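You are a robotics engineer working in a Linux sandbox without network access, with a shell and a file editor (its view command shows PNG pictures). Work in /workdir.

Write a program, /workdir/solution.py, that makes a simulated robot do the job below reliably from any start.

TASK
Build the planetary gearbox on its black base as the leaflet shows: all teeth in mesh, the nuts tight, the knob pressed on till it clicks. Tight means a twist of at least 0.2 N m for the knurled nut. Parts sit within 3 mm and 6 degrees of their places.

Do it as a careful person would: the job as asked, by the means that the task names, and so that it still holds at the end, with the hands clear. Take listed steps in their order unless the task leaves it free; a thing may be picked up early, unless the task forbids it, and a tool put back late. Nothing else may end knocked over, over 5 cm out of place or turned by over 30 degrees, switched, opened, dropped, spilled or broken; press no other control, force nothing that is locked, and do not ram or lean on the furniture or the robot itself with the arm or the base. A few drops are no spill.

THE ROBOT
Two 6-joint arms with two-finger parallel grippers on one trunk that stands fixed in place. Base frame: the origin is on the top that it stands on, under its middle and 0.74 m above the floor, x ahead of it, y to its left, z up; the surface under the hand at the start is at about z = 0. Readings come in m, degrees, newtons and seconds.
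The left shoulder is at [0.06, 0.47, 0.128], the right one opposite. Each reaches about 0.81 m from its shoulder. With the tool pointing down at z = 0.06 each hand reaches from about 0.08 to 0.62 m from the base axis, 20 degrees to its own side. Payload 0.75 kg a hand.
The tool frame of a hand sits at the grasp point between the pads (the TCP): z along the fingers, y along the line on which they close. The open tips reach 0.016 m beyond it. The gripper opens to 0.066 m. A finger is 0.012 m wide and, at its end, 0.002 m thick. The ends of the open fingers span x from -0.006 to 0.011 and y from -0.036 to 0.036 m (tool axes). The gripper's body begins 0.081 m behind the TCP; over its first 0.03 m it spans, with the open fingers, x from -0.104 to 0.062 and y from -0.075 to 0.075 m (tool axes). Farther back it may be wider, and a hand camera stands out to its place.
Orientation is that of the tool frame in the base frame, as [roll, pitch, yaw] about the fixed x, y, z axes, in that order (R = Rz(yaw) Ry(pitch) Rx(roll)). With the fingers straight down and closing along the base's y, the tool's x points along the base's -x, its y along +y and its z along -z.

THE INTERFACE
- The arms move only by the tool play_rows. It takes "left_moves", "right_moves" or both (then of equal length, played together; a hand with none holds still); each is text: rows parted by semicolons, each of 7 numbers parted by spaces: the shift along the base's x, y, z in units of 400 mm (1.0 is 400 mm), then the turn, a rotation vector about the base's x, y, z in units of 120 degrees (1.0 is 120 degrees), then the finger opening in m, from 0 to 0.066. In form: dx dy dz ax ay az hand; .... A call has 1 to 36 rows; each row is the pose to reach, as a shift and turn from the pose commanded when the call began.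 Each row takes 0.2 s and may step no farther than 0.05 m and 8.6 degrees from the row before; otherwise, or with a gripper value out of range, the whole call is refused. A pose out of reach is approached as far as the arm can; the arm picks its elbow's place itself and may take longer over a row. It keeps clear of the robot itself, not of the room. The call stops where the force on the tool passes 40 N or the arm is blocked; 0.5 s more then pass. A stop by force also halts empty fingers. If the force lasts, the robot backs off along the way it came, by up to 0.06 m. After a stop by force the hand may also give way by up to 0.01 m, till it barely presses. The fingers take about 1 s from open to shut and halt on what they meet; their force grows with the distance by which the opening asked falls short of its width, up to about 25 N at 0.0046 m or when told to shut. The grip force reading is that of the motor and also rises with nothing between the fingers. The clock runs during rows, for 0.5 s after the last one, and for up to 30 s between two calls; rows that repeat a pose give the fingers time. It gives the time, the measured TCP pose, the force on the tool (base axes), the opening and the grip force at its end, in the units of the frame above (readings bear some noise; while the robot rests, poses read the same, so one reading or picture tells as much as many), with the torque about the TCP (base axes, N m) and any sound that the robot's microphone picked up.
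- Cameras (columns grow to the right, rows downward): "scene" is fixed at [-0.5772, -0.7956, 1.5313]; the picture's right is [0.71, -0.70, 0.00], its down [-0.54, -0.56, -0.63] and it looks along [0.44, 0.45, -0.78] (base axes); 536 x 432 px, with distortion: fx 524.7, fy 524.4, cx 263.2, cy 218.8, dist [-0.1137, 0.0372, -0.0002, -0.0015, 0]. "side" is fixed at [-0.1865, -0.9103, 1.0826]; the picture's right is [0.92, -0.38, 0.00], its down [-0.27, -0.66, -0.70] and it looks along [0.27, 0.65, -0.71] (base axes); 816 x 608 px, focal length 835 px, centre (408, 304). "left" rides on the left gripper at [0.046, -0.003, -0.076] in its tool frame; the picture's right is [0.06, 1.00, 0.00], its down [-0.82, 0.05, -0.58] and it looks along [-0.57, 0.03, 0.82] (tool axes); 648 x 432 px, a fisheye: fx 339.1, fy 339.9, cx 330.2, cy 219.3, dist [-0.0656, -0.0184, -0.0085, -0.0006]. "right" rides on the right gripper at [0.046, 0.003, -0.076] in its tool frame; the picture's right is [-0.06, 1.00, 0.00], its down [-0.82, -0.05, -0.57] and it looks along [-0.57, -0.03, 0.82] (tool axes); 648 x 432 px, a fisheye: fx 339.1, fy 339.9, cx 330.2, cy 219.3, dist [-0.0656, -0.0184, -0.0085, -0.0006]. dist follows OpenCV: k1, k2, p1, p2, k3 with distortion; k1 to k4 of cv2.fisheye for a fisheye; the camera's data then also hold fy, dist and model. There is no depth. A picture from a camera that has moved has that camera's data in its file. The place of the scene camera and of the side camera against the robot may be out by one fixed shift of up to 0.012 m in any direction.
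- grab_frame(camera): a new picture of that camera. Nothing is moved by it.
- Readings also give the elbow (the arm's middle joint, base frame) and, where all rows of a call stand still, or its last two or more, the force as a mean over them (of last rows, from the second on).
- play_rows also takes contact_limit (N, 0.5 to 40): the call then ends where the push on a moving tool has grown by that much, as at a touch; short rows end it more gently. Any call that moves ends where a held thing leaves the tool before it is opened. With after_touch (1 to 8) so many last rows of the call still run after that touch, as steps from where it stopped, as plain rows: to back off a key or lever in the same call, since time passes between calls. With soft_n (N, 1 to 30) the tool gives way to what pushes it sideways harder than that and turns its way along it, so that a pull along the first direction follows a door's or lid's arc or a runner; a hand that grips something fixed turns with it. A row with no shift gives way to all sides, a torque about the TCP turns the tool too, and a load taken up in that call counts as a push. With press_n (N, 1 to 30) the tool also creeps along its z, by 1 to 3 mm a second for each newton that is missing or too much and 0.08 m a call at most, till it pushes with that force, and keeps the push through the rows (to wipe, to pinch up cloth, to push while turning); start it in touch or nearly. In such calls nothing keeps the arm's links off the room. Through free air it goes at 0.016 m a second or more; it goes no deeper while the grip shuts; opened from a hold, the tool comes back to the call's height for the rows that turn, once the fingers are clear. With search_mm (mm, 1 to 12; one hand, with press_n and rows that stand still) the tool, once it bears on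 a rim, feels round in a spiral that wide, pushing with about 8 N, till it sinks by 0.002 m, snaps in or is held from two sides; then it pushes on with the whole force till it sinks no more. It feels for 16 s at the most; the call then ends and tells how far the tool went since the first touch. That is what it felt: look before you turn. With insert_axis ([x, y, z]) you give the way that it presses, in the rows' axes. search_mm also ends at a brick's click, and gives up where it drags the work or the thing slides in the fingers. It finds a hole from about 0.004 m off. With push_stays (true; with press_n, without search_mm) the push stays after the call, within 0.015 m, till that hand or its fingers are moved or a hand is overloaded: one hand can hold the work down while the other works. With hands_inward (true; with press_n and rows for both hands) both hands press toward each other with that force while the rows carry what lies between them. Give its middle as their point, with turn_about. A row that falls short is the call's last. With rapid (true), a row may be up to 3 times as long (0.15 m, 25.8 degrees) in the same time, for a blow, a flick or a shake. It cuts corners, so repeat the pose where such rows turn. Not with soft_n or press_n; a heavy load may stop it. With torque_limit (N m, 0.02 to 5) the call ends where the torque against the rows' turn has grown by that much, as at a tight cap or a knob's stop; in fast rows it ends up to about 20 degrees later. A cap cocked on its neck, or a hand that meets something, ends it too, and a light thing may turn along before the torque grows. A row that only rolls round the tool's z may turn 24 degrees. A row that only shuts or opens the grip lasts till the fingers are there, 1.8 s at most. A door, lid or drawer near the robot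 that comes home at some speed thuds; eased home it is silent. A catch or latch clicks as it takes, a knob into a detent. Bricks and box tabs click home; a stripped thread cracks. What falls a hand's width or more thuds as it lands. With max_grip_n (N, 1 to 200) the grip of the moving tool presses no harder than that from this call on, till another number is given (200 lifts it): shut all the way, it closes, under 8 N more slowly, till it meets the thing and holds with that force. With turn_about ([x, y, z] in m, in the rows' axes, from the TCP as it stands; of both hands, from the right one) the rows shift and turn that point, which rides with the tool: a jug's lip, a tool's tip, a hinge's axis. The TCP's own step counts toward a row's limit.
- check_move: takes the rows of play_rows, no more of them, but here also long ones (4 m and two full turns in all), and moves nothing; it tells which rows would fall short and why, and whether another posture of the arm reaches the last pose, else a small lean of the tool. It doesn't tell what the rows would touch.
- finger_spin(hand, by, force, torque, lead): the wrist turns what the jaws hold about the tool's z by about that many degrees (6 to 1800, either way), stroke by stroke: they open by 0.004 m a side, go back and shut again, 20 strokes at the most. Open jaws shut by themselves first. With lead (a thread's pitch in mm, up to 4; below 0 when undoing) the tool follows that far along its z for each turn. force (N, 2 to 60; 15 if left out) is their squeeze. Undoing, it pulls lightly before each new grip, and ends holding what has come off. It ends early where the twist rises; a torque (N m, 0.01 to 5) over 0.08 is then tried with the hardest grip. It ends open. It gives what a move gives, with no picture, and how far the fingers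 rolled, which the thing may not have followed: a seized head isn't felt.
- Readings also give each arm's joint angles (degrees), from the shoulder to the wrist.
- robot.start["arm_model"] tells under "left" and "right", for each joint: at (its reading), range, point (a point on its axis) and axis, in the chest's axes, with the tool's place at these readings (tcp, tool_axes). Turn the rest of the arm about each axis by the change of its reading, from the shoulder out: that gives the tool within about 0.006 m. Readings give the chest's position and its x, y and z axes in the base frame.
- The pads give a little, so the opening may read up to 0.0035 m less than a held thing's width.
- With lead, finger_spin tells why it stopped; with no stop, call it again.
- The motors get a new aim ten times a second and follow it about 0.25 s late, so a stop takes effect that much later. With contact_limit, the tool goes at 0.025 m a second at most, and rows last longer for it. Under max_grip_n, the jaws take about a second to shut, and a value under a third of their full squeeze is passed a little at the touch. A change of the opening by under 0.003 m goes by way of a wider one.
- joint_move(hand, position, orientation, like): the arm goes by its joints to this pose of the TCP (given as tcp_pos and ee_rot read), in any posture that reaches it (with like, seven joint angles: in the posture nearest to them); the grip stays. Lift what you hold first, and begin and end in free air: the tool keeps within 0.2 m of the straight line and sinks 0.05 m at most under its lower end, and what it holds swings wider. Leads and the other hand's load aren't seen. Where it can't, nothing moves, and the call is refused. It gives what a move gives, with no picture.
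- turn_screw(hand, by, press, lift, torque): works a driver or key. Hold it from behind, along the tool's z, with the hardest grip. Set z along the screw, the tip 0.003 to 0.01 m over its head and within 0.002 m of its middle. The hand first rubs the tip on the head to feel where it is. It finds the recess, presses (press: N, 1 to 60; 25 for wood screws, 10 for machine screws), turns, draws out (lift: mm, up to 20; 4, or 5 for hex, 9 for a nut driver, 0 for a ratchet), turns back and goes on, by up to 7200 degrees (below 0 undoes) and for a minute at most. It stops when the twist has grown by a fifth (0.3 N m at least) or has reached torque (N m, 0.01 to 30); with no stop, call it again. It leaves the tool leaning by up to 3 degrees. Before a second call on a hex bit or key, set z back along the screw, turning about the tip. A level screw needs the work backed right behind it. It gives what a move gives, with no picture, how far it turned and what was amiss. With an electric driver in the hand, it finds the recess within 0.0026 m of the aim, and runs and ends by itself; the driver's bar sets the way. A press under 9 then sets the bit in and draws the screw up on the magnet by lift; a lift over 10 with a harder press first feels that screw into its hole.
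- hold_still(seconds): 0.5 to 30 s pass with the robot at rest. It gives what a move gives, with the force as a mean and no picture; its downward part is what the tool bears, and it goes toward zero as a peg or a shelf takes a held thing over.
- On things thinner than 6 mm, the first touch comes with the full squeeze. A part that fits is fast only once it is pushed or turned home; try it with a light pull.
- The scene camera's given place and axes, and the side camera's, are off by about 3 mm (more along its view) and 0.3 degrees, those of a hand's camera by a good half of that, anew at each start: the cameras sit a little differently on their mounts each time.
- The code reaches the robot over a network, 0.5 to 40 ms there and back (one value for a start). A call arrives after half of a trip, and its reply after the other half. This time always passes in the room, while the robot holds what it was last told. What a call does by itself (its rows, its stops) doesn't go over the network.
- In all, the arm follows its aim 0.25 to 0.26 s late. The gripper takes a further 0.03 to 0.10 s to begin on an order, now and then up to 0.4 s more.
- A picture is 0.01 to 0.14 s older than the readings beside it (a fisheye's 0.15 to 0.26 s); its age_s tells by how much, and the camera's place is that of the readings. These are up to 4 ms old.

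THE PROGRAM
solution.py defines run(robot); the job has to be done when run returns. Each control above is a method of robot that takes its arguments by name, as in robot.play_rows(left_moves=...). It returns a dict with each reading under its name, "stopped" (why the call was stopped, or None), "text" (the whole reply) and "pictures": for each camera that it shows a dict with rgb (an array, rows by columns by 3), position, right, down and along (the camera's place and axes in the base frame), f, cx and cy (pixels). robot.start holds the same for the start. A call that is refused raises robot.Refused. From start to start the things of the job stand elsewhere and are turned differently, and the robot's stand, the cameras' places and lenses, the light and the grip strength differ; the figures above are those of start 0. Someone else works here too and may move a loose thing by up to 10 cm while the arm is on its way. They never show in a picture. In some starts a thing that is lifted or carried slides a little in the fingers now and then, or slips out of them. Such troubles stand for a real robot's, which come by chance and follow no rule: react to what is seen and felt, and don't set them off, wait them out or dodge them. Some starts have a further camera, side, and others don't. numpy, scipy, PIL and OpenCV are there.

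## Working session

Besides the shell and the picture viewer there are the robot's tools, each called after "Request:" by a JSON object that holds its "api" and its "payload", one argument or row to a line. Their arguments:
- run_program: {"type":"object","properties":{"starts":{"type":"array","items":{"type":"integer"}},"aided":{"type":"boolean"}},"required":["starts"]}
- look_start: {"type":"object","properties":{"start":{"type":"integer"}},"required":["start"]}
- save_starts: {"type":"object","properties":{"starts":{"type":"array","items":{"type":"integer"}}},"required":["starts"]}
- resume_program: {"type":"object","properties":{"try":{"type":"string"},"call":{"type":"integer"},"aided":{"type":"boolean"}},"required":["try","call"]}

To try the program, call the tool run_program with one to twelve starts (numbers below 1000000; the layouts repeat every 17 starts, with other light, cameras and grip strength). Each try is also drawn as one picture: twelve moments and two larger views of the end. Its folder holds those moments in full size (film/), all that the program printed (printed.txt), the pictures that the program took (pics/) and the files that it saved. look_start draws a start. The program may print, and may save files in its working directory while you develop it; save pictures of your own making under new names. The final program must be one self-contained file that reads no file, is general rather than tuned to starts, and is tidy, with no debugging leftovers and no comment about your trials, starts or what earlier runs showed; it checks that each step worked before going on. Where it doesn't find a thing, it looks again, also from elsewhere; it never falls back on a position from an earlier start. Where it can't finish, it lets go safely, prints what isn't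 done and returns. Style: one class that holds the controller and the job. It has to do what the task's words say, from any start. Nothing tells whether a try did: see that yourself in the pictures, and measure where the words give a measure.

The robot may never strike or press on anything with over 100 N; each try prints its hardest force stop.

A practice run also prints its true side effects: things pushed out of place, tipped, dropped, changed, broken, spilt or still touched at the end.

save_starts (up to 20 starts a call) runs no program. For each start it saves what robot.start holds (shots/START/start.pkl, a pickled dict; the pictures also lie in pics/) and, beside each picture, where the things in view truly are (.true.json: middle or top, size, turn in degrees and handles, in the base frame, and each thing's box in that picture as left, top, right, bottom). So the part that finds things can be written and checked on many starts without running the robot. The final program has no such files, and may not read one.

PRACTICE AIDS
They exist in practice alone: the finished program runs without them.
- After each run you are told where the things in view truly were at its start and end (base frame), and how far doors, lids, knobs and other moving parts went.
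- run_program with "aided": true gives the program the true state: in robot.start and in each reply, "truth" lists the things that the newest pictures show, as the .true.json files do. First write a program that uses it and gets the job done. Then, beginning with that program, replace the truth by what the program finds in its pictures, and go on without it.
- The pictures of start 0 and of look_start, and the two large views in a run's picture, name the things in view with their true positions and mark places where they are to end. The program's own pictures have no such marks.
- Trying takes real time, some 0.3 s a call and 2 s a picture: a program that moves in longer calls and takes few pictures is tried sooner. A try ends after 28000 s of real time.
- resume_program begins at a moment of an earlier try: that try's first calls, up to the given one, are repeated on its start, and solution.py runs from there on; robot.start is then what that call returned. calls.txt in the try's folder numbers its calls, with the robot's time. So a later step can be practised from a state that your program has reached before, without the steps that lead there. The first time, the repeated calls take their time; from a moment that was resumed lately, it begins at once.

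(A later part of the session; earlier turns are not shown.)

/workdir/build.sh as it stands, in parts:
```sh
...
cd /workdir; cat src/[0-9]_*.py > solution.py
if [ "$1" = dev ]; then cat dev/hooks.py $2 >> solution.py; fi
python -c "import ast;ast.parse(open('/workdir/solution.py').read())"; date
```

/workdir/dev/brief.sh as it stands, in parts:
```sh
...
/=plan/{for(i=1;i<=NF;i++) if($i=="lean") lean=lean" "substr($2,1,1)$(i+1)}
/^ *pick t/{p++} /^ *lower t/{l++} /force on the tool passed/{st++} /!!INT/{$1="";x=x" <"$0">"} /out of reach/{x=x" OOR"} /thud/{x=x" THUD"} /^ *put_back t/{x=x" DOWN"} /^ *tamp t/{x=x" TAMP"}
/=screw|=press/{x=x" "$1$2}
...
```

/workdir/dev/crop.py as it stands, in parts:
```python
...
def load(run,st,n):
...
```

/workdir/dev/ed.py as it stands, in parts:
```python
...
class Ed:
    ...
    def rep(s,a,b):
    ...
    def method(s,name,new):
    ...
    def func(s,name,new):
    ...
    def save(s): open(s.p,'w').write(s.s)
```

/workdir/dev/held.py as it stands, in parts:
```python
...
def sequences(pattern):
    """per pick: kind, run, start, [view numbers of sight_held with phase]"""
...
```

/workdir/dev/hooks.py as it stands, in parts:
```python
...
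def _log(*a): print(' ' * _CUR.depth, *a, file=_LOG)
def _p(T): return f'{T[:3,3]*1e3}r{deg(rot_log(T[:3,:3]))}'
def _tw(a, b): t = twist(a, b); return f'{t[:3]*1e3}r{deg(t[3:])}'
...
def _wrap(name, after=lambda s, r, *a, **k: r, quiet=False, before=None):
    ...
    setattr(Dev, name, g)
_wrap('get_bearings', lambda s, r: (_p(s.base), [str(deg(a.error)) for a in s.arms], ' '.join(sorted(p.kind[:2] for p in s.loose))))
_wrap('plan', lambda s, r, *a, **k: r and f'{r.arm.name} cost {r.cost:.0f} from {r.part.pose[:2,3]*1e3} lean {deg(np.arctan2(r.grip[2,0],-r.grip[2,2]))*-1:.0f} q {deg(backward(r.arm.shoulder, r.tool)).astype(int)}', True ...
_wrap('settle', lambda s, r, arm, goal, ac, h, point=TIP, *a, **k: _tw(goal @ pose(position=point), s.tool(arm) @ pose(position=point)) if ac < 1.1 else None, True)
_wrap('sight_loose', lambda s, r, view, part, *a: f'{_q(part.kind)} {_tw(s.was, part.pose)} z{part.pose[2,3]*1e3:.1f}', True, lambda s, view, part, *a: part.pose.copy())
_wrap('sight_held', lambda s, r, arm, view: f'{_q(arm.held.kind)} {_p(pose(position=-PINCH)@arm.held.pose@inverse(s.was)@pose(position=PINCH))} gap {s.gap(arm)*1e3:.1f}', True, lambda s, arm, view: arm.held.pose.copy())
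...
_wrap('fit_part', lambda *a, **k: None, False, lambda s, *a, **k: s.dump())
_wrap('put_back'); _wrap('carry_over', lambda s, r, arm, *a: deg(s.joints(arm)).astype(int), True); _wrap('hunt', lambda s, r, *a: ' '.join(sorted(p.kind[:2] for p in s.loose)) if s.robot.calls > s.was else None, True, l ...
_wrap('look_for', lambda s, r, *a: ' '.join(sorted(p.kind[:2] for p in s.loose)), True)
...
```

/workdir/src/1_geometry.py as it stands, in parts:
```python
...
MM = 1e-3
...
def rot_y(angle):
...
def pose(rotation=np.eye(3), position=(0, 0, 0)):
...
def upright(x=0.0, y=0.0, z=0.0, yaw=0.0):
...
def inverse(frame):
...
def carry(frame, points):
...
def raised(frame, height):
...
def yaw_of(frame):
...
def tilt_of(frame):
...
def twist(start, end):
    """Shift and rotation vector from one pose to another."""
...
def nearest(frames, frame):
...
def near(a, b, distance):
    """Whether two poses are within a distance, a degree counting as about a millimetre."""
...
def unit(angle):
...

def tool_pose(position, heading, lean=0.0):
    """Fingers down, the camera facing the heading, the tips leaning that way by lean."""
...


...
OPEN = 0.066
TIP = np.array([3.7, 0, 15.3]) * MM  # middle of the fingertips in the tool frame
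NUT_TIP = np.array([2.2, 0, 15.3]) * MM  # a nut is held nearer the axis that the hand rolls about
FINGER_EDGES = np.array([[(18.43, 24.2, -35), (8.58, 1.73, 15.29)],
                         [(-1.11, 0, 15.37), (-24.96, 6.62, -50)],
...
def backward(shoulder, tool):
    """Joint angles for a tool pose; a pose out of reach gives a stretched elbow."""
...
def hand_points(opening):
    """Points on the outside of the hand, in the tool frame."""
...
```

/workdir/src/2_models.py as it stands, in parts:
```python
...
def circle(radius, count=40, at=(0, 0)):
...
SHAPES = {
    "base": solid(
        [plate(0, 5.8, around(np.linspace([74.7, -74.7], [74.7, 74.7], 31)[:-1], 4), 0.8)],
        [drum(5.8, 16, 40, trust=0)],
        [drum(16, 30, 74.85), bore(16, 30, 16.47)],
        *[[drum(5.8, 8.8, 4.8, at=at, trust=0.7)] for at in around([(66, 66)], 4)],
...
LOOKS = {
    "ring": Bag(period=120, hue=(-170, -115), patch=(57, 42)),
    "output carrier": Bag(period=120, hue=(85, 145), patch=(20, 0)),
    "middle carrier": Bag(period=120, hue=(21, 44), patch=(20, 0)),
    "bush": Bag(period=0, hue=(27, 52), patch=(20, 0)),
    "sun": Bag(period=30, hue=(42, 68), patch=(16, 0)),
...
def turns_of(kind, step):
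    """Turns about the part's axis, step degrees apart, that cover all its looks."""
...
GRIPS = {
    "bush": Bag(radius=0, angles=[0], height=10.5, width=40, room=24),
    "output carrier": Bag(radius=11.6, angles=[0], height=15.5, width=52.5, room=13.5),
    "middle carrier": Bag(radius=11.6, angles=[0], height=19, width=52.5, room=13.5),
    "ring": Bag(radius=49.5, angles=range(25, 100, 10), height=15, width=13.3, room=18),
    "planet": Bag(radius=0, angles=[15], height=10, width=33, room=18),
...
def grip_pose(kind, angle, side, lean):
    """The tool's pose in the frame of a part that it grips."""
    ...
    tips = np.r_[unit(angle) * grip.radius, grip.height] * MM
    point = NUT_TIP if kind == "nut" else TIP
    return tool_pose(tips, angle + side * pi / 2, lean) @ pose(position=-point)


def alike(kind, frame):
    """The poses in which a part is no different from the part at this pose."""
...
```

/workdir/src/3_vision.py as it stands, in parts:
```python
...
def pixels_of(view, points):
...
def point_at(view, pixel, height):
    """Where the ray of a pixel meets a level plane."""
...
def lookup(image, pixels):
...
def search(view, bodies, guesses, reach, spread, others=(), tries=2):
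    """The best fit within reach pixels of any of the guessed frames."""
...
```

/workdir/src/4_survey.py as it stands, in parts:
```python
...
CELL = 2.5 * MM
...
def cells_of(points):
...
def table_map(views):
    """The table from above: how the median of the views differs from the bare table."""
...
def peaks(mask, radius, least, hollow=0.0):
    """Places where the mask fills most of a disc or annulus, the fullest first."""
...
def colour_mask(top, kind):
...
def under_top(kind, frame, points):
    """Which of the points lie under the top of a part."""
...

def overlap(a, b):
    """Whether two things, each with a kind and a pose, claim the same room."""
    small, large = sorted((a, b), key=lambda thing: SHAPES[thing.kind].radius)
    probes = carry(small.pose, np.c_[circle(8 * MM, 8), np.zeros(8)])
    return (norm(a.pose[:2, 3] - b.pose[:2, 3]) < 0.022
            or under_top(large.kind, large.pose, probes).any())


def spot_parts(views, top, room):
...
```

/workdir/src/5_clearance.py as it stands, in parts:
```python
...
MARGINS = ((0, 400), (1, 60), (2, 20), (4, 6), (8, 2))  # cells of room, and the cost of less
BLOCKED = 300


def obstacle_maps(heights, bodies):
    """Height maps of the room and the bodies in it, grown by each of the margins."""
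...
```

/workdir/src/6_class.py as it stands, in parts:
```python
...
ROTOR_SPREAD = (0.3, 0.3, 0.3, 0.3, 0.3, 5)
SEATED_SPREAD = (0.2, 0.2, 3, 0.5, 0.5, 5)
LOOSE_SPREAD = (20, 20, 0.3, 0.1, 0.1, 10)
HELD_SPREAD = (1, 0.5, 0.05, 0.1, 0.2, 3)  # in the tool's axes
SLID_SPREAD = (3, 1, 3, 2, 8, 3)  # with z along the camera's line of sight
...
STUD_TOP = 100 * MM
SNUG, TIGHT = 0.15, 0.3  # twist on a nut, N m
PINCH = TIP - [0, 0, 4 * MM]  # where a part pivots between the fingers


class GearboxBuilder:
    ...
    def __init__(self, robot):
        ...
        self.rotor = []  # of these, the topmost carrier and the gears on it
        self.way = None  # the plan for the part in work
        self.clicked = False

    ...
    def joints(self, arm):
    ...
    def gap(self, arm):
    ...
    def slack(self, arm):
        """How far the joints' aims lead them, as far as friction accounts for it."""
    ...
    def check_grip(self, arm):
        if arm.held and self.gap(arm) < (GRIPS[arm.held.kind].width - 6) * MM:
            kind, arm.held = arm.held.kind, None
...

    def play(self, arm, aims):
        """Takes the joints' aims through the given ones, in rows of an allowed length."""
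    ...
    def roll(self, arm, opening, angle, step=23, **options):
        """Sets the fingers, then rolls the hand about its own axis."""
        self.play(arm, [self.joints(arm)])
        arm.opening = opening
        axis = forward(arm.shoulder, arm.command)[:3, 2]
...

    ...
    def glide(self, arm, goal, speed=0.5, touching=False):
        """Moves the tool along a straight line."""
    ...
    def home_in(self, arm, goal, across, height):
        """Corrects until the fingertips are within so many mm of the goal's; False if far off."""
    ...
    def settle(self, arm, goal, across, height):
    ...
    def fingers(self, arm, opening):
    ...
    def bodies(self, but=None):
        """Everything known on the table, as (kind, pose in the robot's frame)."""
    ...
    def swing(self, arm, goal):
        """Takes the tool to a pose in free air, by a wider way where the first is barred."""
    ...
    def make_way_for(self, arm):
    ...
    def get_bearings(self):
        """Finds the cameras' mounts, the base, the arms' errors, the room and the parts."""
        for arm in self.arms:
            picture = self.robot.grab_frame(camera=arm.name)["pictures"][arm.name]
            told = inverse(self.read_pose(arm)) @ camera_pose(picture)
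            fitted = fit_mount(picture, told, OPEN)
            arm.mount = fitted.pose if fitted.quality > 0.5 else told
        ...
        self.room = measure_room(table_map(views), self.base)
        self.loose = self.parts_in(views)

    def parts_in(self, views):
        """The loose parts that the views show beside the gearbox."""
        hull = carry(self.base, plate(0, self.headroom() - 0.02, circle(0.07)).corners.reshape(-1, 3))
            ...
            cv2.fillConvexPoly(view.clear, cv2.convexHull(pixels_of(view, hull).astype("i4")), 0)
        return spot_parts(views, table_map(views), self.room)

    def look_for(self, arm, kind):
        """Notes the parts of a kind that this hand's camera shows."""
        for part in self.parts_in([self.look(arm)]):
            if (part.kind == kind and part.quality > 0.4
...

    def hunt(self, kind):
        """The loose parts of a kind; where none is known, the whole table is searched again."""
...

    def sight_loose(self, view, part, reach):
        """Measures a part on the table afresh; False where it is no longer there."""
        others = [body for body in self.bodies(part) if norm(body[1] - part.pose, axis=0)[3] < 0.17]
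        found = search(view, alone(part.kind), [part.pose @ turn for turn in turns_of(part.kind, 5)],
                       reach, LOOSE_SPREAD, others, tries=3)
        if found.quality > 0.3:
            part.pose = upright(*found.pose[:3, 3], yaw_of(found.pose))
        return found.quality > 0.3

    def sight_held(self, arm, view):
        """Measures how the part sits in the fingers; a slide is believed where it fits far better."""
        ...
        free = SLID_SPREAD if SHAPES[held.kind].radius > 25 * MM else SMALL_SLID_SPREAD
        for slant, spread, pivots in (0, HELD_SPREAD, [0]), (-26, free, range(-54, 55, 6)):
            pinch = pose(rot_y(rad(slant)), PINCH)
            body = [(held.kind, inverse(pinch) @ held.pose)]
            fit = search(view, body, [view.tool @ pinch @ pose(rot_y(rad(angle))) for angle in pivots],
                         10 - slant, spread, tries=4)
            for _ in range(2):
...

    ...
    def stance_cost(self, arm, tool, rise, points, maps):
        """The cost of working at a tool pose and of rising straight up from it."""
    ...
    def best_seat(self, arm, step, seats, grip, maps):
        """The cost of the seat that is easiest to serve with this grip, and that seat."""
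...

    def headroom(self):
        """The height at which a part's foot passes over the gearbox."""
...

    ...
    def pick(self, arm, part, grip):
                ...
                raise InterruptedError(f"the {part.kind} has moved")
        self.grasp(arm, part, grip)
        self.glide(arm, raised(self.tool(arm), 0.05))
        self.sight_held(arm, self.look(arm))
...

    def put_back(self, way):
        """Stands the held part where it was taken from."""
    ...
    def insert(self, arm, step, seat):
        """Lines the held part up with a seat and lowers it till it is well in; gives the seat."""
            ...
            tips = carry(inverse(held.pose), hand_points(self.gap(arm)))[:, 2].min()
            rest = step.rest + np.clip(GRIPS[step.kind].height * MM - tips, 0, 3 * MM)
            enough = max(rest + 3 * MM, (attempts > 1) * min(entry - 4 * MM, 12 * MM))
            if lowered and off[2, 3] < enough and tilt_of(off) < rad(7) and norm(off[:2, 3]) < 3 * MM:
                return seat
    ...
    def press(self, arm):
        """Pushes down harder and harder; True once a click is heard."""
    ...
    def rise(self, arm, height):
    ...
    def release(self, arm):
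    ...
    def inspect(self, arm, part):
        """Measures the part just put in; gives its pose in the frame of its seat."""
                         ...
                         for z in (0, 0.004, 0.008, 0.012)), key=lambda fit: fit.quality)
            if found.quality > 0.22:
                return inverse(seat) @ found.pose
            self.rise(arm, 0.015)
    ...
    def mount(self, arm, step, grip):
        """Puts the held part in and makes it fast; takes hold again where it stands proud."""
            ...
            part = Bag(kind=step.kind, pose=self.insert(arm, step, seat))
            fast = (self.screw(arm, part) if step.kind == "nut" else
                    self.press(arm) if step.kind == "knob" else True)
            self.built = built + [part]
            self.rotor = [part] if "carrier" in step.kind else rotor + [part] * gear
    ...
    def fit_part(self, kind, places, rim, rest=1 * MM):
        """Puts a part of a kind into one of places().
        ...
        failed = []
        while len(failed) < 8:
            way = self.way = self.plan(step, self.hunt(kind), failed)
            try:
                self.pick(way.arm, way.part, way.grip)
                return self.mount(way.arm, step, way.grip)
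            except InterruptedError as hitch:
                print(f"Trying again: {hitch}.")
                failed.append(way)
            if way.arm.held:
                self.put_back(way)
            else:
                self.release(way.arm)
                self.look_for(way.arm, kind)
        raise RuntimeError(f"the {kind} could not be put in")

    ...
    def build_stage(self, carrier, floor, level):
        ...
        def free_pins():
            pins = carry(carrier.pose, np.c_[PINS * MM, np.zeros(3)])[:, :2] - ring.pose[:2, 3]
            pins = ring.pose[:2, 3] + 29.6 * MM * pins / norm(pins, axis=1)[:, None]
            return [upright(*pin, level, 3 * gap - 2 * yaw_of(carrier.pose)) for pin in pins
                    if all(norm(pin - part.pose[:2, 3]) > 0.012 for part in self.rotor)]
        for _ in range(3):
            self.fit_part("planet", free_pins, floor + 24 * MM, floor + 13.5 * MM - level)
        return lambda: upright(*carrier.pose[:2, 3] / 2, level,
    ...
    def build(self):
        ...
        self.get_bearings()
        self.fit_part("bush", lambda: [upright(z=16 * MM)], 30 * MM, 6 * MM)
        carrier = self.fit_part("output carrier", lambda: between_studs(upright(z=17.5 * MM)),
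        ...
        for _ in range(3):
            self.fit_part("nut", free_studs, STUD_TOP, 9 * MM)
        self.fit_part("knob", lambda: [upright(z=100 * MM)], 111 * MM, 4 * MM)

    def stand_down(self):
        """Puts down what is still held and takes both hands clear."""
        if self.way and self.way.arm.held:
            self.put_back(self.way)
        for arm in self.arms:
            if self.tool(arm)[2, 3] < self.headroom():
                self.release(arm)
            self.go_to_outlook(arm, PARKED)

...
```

```bash
cd /workdir && awk '$0 ~ /t=? ?13(0[5-9]|1[0-5])/' runs/019_start13/calls.txt | cut -c1-420 | head; sed -n 960,962p runs/019_start13/calls.txt | cut -c1-200; grep -B8 "roll.2. -189" runs/019_start23/dev.txt | cut -c1-150
```

```text
960 1298.4 s play_rows
961 1307.0 s play_rows
962 1308.1 s play_rows
   =inspect[2] #119 q0.54/196 [-0.7 -0.6 -3.9]r[2.0 -2.3 1.0]
   !! play_rows 1128.5 stopped in row 5 (right hand): the torque grew by the amount asked
   =roll[2] 300 False [303.9 52.4 107.2] ax[3.4 7.6] q5 -125.5 gap 23.7 T[-0.41, 0.22, -0.11] F[7.0, 15.3, 8.9] []
   =roll[2] 86 True [303.8 50.8 135.8] ax[4.5 6.0] q5 -40.1 gap 39.8 T[0.18, -0.17, 0.0] F[-9.1, -20.3, -5.9] []
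   inspect t=1136 c=825 right nut
    =sight_stack #120 q0.58/878 [-0.1 -1.7 0.4]r[-0.6 0.1 0.0]
   =inspect[2] #120 q0.45/185 [-0.3 0.1 -0.7]r[-0.0 -0.8 -0.0]
   =roll[2] 80 True [307.2 52.4 104.3] ax[2.9 7.8] q5 38.5 gap 23.5 T[-0.59, -0.15, 0.12] F[4.9, 12.0, 3.3] []
   =roll[2] -189 True [285.8 53.8 96.0] ax[-1.7 6.2] q5 -145.8 gap 41.7 T[0.34, 0.13, -0.97] F[-19.6, -20.6, -4.6] []
```

```bash
cd /workdir && cp -r src src_bak19 && python - <<'E'
import sys; sys.path.insert(0,'dev')
from ed import Ed
e=Ed('src/1_geometry.py')
e.rep('''NUT_TIP = np.array([2.2, 0, 15.3]) * MM  # a nut is held nearer the axis that the hand rolls about
''','''NUT_TIP = np.array([2.4, 0, 15.3]) * MM  # a nut is turned nearer the axis that the hand rolls about
PINCH = TIP - [0, 0, 4 * MM]  # where a part pivots between the fingers
SIGHT = rot_y(rad(-26))  # its z is the hand camera's line of sight to that point
''')
e.rep('''def tool_pose(''','''def lean_for(held):
    """The hand's lean at which a part with this pose in the tool frame stands upright."""
    return np.arctan2(-held[0, 2], -held[2, 2])


def tool_pose(''')
e=Ed('src/2_models.py')
e.rep('''    point = NUT_TIP if kind == "nut" else TIP
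    return tool_pose(tips, angle + side * pi / 2, lean) @ pose(position=-point)
''','''    return tool_pose(tips, angle + side * pi / 2, lean) @ pose(position=-TIP)


# How a part that falls over comes to lie: its tilts (degrees), and the point (x, z) and the
# width (mm) at which it is then pinched along the axis of that tilt.
FALLS = {
    "bush": Bag(tilts=(73, 180), pinch=(0, 15), width=40),
    "output carrier": Bag(tilts=(46, 105, 180), pinch=(-29, 17), width=16),
    "middle carrier": Bag(tilts=(71, 105, 180), pinch=(-29, 21), width=16),
    "planet": Bag(tilts=(90,), pinch=(0, 9), width=33),
    "sun": Bag(tilts=(90, 109), pinch=(0, 30), width=11.5),
    "nut": Bag(tilts=(50, 90, 180), pinch=(0, 10.5), width=26),
    "knob": Bag(tilts=(60, 90, 180), pinch=(0, 24), width=41),
}


def half_period(kind):
    return upright(yaw=rad(LOOKS[kind].period / 2))


def righting_grip(kind, heading, lean):
    """The tool's pose in the frame of a fallen part that it grips."""
    x, z = FALLS[kind].pinch
    return (inverse(half_period(kind)) @ tool_pose((x * MM, 0, z * MM), heading, lean)
            @ pose(position=-PINCH))


def foot_of(kind, frame):
    """The point under a part's middle, at the height of its lowest edge."""
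    shape = SHAPES[kind]
    return np.r_[carry(frame, (0, 0, shape.height / 2))[:2], carry(frame, shape.point)[:, 2].min()]


def resting_poses(kind):
    """The ways in which a part can rest with its foot at the origin, the upright one first."""
    fallen = [pose(rot_y(rad(tilt))) @ half_period(kind)
              for tilt in (FALLS[kind].tilts if kind in FALLS else ())]
    return [np.eye(4)] + [pose(position=-foot_of(kind, frame)) @ frame for frame in fallen]
''')
e=Ed('src/4_survey.py')
e.func('spot_parts','''
def fit_resting(view, kind, level, reach, others=(), fallen=True):
    """The best fit of a part that rests near a level frame; it is taken to stand unless it
    clearly does not."""
    fits = []
    for rest in resting_poses(kind)[:None if fallen else 1]:
        turns = (turns_of(kind, 5) if abs(rest[2, 2]) > 0.99 else
                 [upright(yaw=yaw) for yaw in rad(np.arange(0, 360, 10))])
        fit = search(view, [(kind, rest)], [level @ turn for turn in turns], reach,
                     (20, 20, 0.25, 0.1, 0.1, 10), others, tries=3)
        fits.append(Bag(kind=kind, pose=upright(*fit.pose[:3, 3], yaw_of(fit.pose)) @ rest,
                        quality=fit.quality - 0.05 * bool(fits)))
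    return max(fits, key=lambda fit: fit.quality)


def spot_parts(views, top, room, lost=None):
    """The parts on the table in these views, whose map is top; a lost kind may have fallen over."""
    found = []
    for kind, look in LOOKS.items():
        outer, inner = np.array(look.patch) * MM
        for place in peaks(room.free & colour_mask(top, kind), outer, 0.35, inner)[:30]:
            place = np.r_[place, 0.008]
            showing = [view for view in views
                       if lookup(view.clear, pixels_of(view, place))
                       > 0.6 * outer * view.lens.focal[0] / norm(view.eye[:3, 3] - place)]
            fits = []
            for view in sorted(showing, key=lambda view: norm(view.eye[:3, 3] - place))[:2]:
                foot = point_at(view, pixels_of(view, place), 0.4 * SHAPES[kind].height)
                fits.append(fit_resting(view, kind, upright(*foot[:2]), int(6 / view.eye[2, 3]),
                                        fallen=kind == lost))
            found += sorted(fits, key=lambda fit: fit.quality)[-1:]
    parts = []
    for part in sorted(found, key=lambda part: -part.quality + 0.05 * (part.kind == "nut")):
        least = 0.3 if part.kind in ("nut", lost) else 0.38
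        if part.quality > least and not any(overlap(part, other) for other in parts):
            parts.append(part)
    return parts
''')
e.func('overlap','''
def overlap(a, b):
    """Whether two things, each with a kind and a pose, claim the same room."""
    small, large = sorted((a, b), key=lambda thing: SHAPES[thing.kind].radius)
    foot = foot_of(small.kind, small.pose)
    return (norm(foot - foot_of(large.kind, large.pose)) < 0.022 or tilt_of(large.pose) < 0.1
            and under_top(large.kind, large.pose, foot + np.c_[circle(8 * MM, 8), np.zeros(8)]).any())
''')
e=Ed('src/6_class.py')
e.rep('PINCH = TIP - [0, 0, 4 * MM]  # where a part pivots between the fingers\n','STEEPEST = rad([-50, 40])  # the leans at which the hand still clears the table\n')
e.rep('SEATED_SPREAD = (0.2, 0.2, 3, 0.5, 0.5, 5)\nLOOSE_SPREAD = (20, 20, 0.3, 0.1, 0.1, 10)\n','SEATED_SPREAD = (0.1, 0.1, 3, 0.5, 0.5, 5)\n')
e.rep('''        for slant, spread, pivots in (0, HELD_SPREAD, [0]), (-26, free, range(-54, 55, 6)):
            pinch = pose(rot_y(rad(slant)), PINCH)
''','''        for axes, spread, pivots in (np.eye(3), HELD_SPREAD, [0]), (SIGHT, free, range(-54, 55, 6)):
            pinch = pose(axes, PINCH)
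''')
e.rep("10 - slant, spread, tries=4)","24, spread, tries=4)")
e.rep("        self.play(arm, [self.joints(arm)])\n        arm.opening","        self.play(arm, [arm.aim - self.slack(arm)])\n        arm.opening")
e.rep('def parts_in(self, views):\n        """The loose parts that the views show beside the gearbox."""','def parts_in(self, views, lost):\n        """The loose parts that the views show beside the gearbox."""')
e.rep("return spot_parts(views, table_map(views), self.room)","return spot_parts(views, table_map(views), self.room, lost)")
e.rep('''        self.loose = self.parts_in(views)

''','''        self.loose = self.parts_in(views, None)

''')
e.rep("self.parts_in([self.look(arm)])","self.parts_in([self.look(arm)], kind)")
e.rep("            self.loose = self.parts_in(views)\n","            self.loose = self.parts_in(views, kind)\n")
e.method('sight_loose','''
    def sight_loose(self, view, part, reach):
        """Measures a part on the table afresh; False where it is no longer there."""
        others = [body for body in self.bodies(part) if norm(body[1] - part.pose, axis=0)[3] < 0.17]
        level = upright(*foot_of(part.kind, part.pose), yaw_of(part.pose))
        found = fit_resting(view, part.kind, level, reach, others)
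        part.pose, part.quality = nearest(alike(part.kind, found.pose), part.pose), found.quality
        return found.quality > 0.3
''')
e.method('plan','''
    def grips_for(self, step):
        """Ways to hold a part, the best first: direct ones suit its seat, others right it."""
        maps, options = obstacle_maps(self.room.heights, self.bodies()), []
        spec = GRIPS[step.kind]
        for arm, angle, side, lean in product(self.arms, spec.angles,
                                              (1, -1) if LOOKS[step.kind].period == 120 else (1,),
                                              (0, 8, -8, 16, -16, 24, -24, 32)):
            grip = grip_pose(step.kind, rad(angle), side, rad(lean))
            cost, _ = self.best_seat(arm, step, step.seats(), grip, maps)
            options.append(Bag(arm=arm, grip=grip, width=spec.width, direct=cost < DETOUR,
                               cost=min(cost, DETOUR) + 0.45 * abs(lean) + 0.1 * lean, fallen=False))
        for arm, heading, lean in product(self.arms, (0, pi) if step.kind in FALLS else (),
                                          rad(np.arange(-180, 180, 5))):
            options.append(Bag(arm=arm, grip=righting_grip(step.kind, heading, lean),
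                               width=FALLS[step.kind].width, direct=False, fallen=True,
                               cost=50 * abs(lean - np.clip(lean, *STEEPEST)) + 10 * abs(lean)))
        return sorted(options, key=lambda option: option.cost)

    def plan(self, step, parts, failed):
        """The easiest way to take one of the parts toward a seat, unlike the ways that failed."""
        best, options = Bag(cost=np.inf), self.grips_for(step)
        for part in parts:
            maps = obstacle_maps(self.room.heights, self.bodies(part))
            for option in options:
                if option.cost > best.cost or option.fallen != (tilt_of(part.pose) > 0.1):
                    continue
                points = hand_points((option.width + GRIPS[step.kind].room) * MM)
                for start in alike(step.kind, part.pose):
                    tool = start @ option.grip
                    if tool[2, 2] > -0.6 or abs(tool[2, 1]) > 0.3:
                        continue
                    cost = (option.cost + self.stance_cost(option.arm, tool, 0.06, points, maps)
                            + 100 * max(0, 0.64 + tool[2, :3] @ SIGHT[:, 2]) + 30 * abs(tool[2, 1])
                            + 500 * max(0, 0.42 - part.quality)
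                            + 40 * sum(near(way.tool, tool, 0.02) for way in failed))
                    if cost < best.cost:
                        best = Bag(**{**vars(option), "cost": cost}, part=part, tool=tool)
        if best.cost > BLOCKED:
            raise RuntimeError(f"the {step.kind} cannot be reached")
        best.part.pose = best.tool @ inverse(best.grip)
        return best
''')
e.method('pick','''
    def pick(self, arm, part, grip, width):
        """Takes a part from the table, measuring it afresh on the way down."""
        self.make_way_for(arm)
        arm.opening = min(OPEN, (width + GRIPS[part.kind].room) * MM)
        self.swing(arm, raised(part.pose @ grip, 0.075))
        for height, reach in (0.04, 40), (0, 12):
            planned = part.pose @ grip
            self.settle(arm, raised(planned, height), 2.5, 6 if height else 2.5)
            if not self.sight_loose(self.look(arm), part, reach):
                self.loose = [other for other in self.loose if other is not part]
                raise InterruptedError(f"the {part.kind} is not where it was")
            if not near(planned, part.pose @ grip, 0.015):
                raise InterruptedError(f"the {part.kind} has moved")
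        self.grasp(arm, part, grip, width)
        self.rise(arm, 0.05)
        self.sight_held(arm, self.look(arm))
''')
e.method('grasp','''
    def grasp(self, arm, part, grip, width):
        self.settle(arm, part.pose @ grip, 1, 1.2)
        held = Bag(kind=part.kind, pose=inverse(self.tool(arm)) @ part.pose, width=width)
        held.pose[1, 3] = inverse(grip)[1, 3]
        self.loose = [other for other in self.loose if other is not part]
        self.fingers(arm, (width - 10) * MM)
        arm.held = held
        self.check_grip(arm)
''')
e.rep("(GRIPS[arm.held.kind].width - 6) * MM","(arm.held.width - 6) * MM")
e.method('put_back','''
    def set_down(self, arm):
        """Stands the held part in the open, as nearly upright as the way it is held allows."""
        held = arm.held
        self.rise(arm, self.headroom() - (self.tool(arm) @ held.pose)[2, 3])
        tool = self.open_place(arm)
        self.swing(arm, raised(tool, 0.06))
        self.home_in(arm, raised(tool, 8 * MM), 3, 3)
        self.glide(arm, tool, 0.2)
        arm.held = None
        self.fingers(arm, self.gap(arm) + 13 * MM)
        self.release(arm)
''')
e.rep('''    def headroom(self):''','''    def open_place(self, arm):
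        """A tool pose that has the held part on the table, with room to take hold of it again."""
        held, maps = arm.held, obstacle_maps(self.room.heights, self.bodies())
        room = cv2.distanceTransform((self.room.free & (maps[0] < 0)).astype("u1"), cv2.DIST_L2, 5)
        lean = np.clip(lean_for(held.pose), *STEEPEST)
        next_lean = -0.7 * lean * (abs(lean_for(held.pose) - lean) > 0.3)
        points, options = hand_points(OPEN), []
        for heading, radius in product(rad(np.arange(-100, 101, 3)), np.arange(0.2, 0.52, 0.02)):
            place = np.r_[arm.shoulder[:2] + radius * unit(heading), 0]
            spare = lookup(room, cells_of(place)) * CELL - SHAPES[held.kind].radius
            for turn in rad(np.arange(-135, 136, 45)) if spare > 0.012 else ():
                tool = tool_pose((0, 0, 0), heading + turn, lean)
                tool[:3, 3] = place - foot_of(held.kind, tool @ held.pose)
                tool = raised(tool, max(0, 2 * MM - carry(tool, points)[:, 2].min()))
                again = tool_pose(place + [0, 0, 0.024], heading + turn, next_lean)
                options.append((sum(self.stance_cost(arm, each, 0.06, points, maps)
                                    for each in (tool, again)) - 1000 * min(spare, 0.06), tool))
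        if not options:
            raise RuntimeError(f"there is no room to put the {held.kind} down")
        return min(options, key=lambda option: option[0])[1]

    def headroom(self):''')
e.rep('''            rest = step.rest + np.clip(GRIPS[step.kind].height * MM - tips, 0, 3 * MM)
            enough = max(rest + 3 * MM, (attempts > 1) * min(entry - 4 * MM, 12 * MM))
''','''            rest = step.rest + np.clip(GRIPS[step.kind].height * MM - tips, 0, 2 * MM)
            enough = min(rest + (3 if attempts < 2 else 9) * MM, entry - 4.7 * MM)
''')
e.method('screw','''
    def nut_stance(self, arm, nut, angle, height):
        """The tool's pose round a nut, leaning only as far as the arm's reach makes it."""
        tips = carry(arm.base @ nut.pose, (0, 0, height))
        heading = np.arctan2(*(tips - arm.shoulder)[1::-1])
        for lean in rad(np.arange(16)):
            tool = tool_pose(tips, heading, lean) @ upright(yaw=angle) @ pose(position=-NUT_TIP)
            if backward(arm.shoulder, tool)[2] > rad(41):
                break
        return tool

    def screw(self, arm, nut):
        """Runs a nut down its stud, stroke by stroke; True once it has twice borne the full twist."""
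        self.make_way_for(arm)
        self.swing(arm, self.nut_stance(arm, nut, 0, 0.045))
        leaning, stops = self.nut_stance(arm, nut, 0, 0.01)[2, 2] > -np.cos(rad(3.5)), 0
        for _ in range(36):
            span = rad(100 if stops or leaning else 300)
            self.fingers(arm, 40 * MM)
            self.home_in(arm, self.nut_stance(arm, nut, self.joints(arm)[5], 0.03), 4, 8)
            self.roll(arm, 40 * MM, -span / 2 - self.joints(arm)[5])
            self.home_in(arm, self.nut_stance(arm, nut, -span / 2, 0.03), 2.5, 8)
            proud = np.clip(self.inspect(arm, nut)[2, 3], 0, 8 * MM)
            if not self.home_in(arm, self.nut_stance(arm, nut, -span / 2, 7 * MM + proud / 2), 1.5, 2):
                continue
            turned = self.roll(arm, 16 * MM, span, 3 if stops else 23 if proud > 2 * MM else 10,
                               torque_limit=TIGHT if stops else SNUG)
            resisted = not turned and "torque grew" in self.reading["text"] and self.gap(arm) > 21 * MM
            stops = stops + 1 if resisted and proud < 3 * MM else 0
            if stops == 3:
                return True
        return False
''')
e.rep("if found.quality > 0.22:\n                return inverse(seat)","if found.quality > 0.28:\n                return inverse(seat)")
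e.rep('''            fast = (self.screw(arm, part) if step.kind == "nut" else
                    self.press(arm) if step.kind == "knob" else True)
''','''            if step.kind == "nut":
                self.release(arm)
                arm = min((arm, *self.arms), key=lambda each: max(
                    0.55, norm((self.base @ part.pose)[:2, 3] - each.shoulder[:2])))
                fast = self.screw(arm, part)
            else:
                fast = step.kind != "knob" or self.press(arm)
''')
e.rep("            self.grasp(arm, part, grip)\n        raise","            self.grasp(arm, part, grip, GRIPS[step.kind].width)\n        raise")
e.rep('''        while len(failed) < 8:
            way = self.way = self.plan(step, self.hunt(kind), failed)
            try:
                self.pick(way.arm, way.part, way.grip)
                return self.mount(way.arm, step, way.grip)
            except InterruptedError as hitch:
                print(f"Trying again: {hitch}.")
                failed.append(way)
            if way.arm.held:
                self.put_back(way)
            else:
                self.release(way.arm)
                self.look_for(way.arm, kind)
''','''        while len(failed) < 14:
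            way = self.plan(step, self.hunt(kind), failed)
            try:
                self.pick(way.arm, way.part, way.grip, way.width)
                if way.direct:
                    return self.mount(way.arm, step, way.grip)
            except InterruptedError as hitch:
                print(f"Trying again: {hitch}.")
            failed.append(way)
            self.let_go(way.arm)
            self.look_for(way.arm, kind)
''')
e.method('set_down','''
    def let_go(self, arm):
        """Lifts the hand clear, after standing what it holds in the open, as upright as it can."""
        try:
            if arm.held:
                self.rise(arm, self.headroom() - (self.tool(arm) @ arm.held.pose)[2, 3])
                tool = self.open_place(arm)
                self.swing(arm, raised(tool, 0.06))
                self.home_in(arm, raised(tool, 8 * MM), 3, 3)
                self.glide(arm, tool, 0.2)
                self.fingers(arm, self.gap(arm) + 13 * MM)
        except InterruptedError:
            if arm.held:
                raise
        self.release(arm)
''')
e.rep("        self.way = None  # the plan for the part in work\n","")
e.rep('''        if self.way and self.way.arm.held:
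            self.put_back(self.way)
        for arm in self.arms:
            if self.tool(arm)[2, 3] < self.headroom():
                self.release(arm)
''','''        for arm in self.arms:
            if arm.held or self.tool(arm)[2, 3] < self.headroom():
                self.let_go(arm)
''')
e.rep('''            pins = ring.pose[:2, 3] + 29.6 * MM * pins / norm(pins, axis=1)[:, None]
''','''            radii = norm(pins, axis=1)[:, None]
            pins = ring.pose[:2, 3] + pins / radii * np.clip(radii - 0.2 * MM, 29.6 * MM, 30.6 * MM)
''')
e.rep('free_pins, floor + 24 * MM, floor + 13.5 * MM - level)','free_pins, level + 17 * MM, floor + 12.7 * MM - level)')
e.rep('self.fit_part("bush", lambda: [upright(z=16 * MM)], 30 * MM, 6 * MM)','self.fit_part("bush", lambda: [upright(z=16 * MM)], 30 * MM, 5 * MM)')
e.rep('free_studs, STUD_TOP, 9 * MM)','free_studs, STUD_TOP - MM, 6 * MM)')
e.rep('[upright(z=100 * MM)], 111 * MM, 4 * MM)','[upright(z=97 * MM)], 110 * MM, 4 * MM)')
e=Ed('src/5_clearance.py')
e.rep("BLOCKED = 300\n","DETOUR, BLOCKED = 170, 300  # costs of putting a part down on the way, and of no way at all\n")
e=Ed('dev/hooks.py')
e.rep("_wrap('put_back');","_wrap('let_go'); _wrap('open_place', lambda s, r, arm: f'{r[:3,3]*1e3} lean {deg(lean_for(arm.held.pose)):.0f} q {deg(backward(arm.shoulder, r)).astype(int)}', True);")
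e.rep("z{part.pose[2,3]*1e3:.1f}'","z{foot_of(part.kind, part.pose)[2]*1e3:.1f} tilt{deg(tilt_of(part.pose)):.0f}'")
e.s=e.s.replace("' '.join(sorted(p.kind[:2] for p in s.loose))","_ls(s)").replace("def _p(T)","def _ls(s): return ' '.join(sorted(p.kind[:2] + ('' if tilt_of(p.pose) < .1 else '@%.0f' % deg(tilt_of(p.pose))) + ('?' if p.quality < .42 else '') for p in s.loose))\ndef _p(T)"); e.save()
e.rep("q {deg(backward(r.arm.shoulder, r.tool)).astype(int)}","q {deg(backward(r.arm.shoulder, r.tool)).astype(int)} tilt{deg(tilt_of(r.part.pose)):.0f} {r.direct}")
E
sed -i 's/put_back t/open_place/; s/\^ \*open_place/=open_place/' dev/brief.sh
cat > dev/t_loose.py <<'E'
from held import *
import collections
Q=collections.defaultdict(list); t0=time.time()
for s in sequences(sys.argv[1]):
    if s.kind in('ring','cover') or (s.kind=='planet' and len(Q['planet'])>20): continue
    for (n,_),reach in zip(s.loose,(40,12)):
        v,f,d=load(s.run,s.st,n); T=f[0][1]; level=upright(*foot_of(s.kind,T)[:2],0,yaw_of(T)); q=[]
        for rest in resting_poses(s.kind):
            lib.resting_poses=lambda k:[rest]; q.append(fit_resting(v,s.kind,level,reach).quality)
        lib.resting_poses=resting_poses
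        Q[s.kind].append((q[0],q[0]-max(q[1:])))
        if q[0]-max(q[1:])<0.0: print(s.st,s.kind,n,np.array(q))
for k,x in Q.items(): print(k,np.percentile(x,[0,10,50],axis=0).T.ravel())
print(time.time()-t0)
E
cd dev && python t_loose.py '019_*' | cut -c1-100 | tail -40
```

```text
11 nut 132 [0.37 0.3  0.3  0.57]
11 nut 133 [0.3  0.23 0.19 0.45]
11 nut 135 [0.35 0.26 0.24 0.56]
11 nut 136 [0.34 0.24 0.22 0.5 ]
11 nut 138 [0.31 0.31 0.29 0.55]
11 nut 161 [0.37 0.27 0.28 0.51]
11 nut 162 [0.3  0.23 0.19 0.47]
11 nut 164 [0.35 0.31 0.29 0.53]
11 nut 187 [0.26 0.26 0.23 0.5 ]
11 nut 188 [0.32 0.26 0.24 0.51]
11 nut 190 [0.34 0.28 0.25 0.54]
11 nut 191 [0.34 0.26 0.21 0.44]
11 nut 193 [0.34 0.28 0.22 0.41]
11 nut 194 [0.29 0.27 0.23 0.45]
bush [0.53 0.56 0.64 0.27 0.36 0.4 ]
output carrier [0.47 0.52 0.58 0.05 0.07 0.12]
planet [0.53 0.54 0.6  0.29 0.33 0.37]
middle carrier [0.55 0.56 0.59 0.33 0.34 0.38]
sun [0.38 0.42 0.48 0.16 0.23 0.28]
nut [ 0.26  0.34  0.56 -0.24 -0.16  0.24]
knob [0.36 0.38 0.46 0.05 0.08 0.18]
41.18171286582947
```

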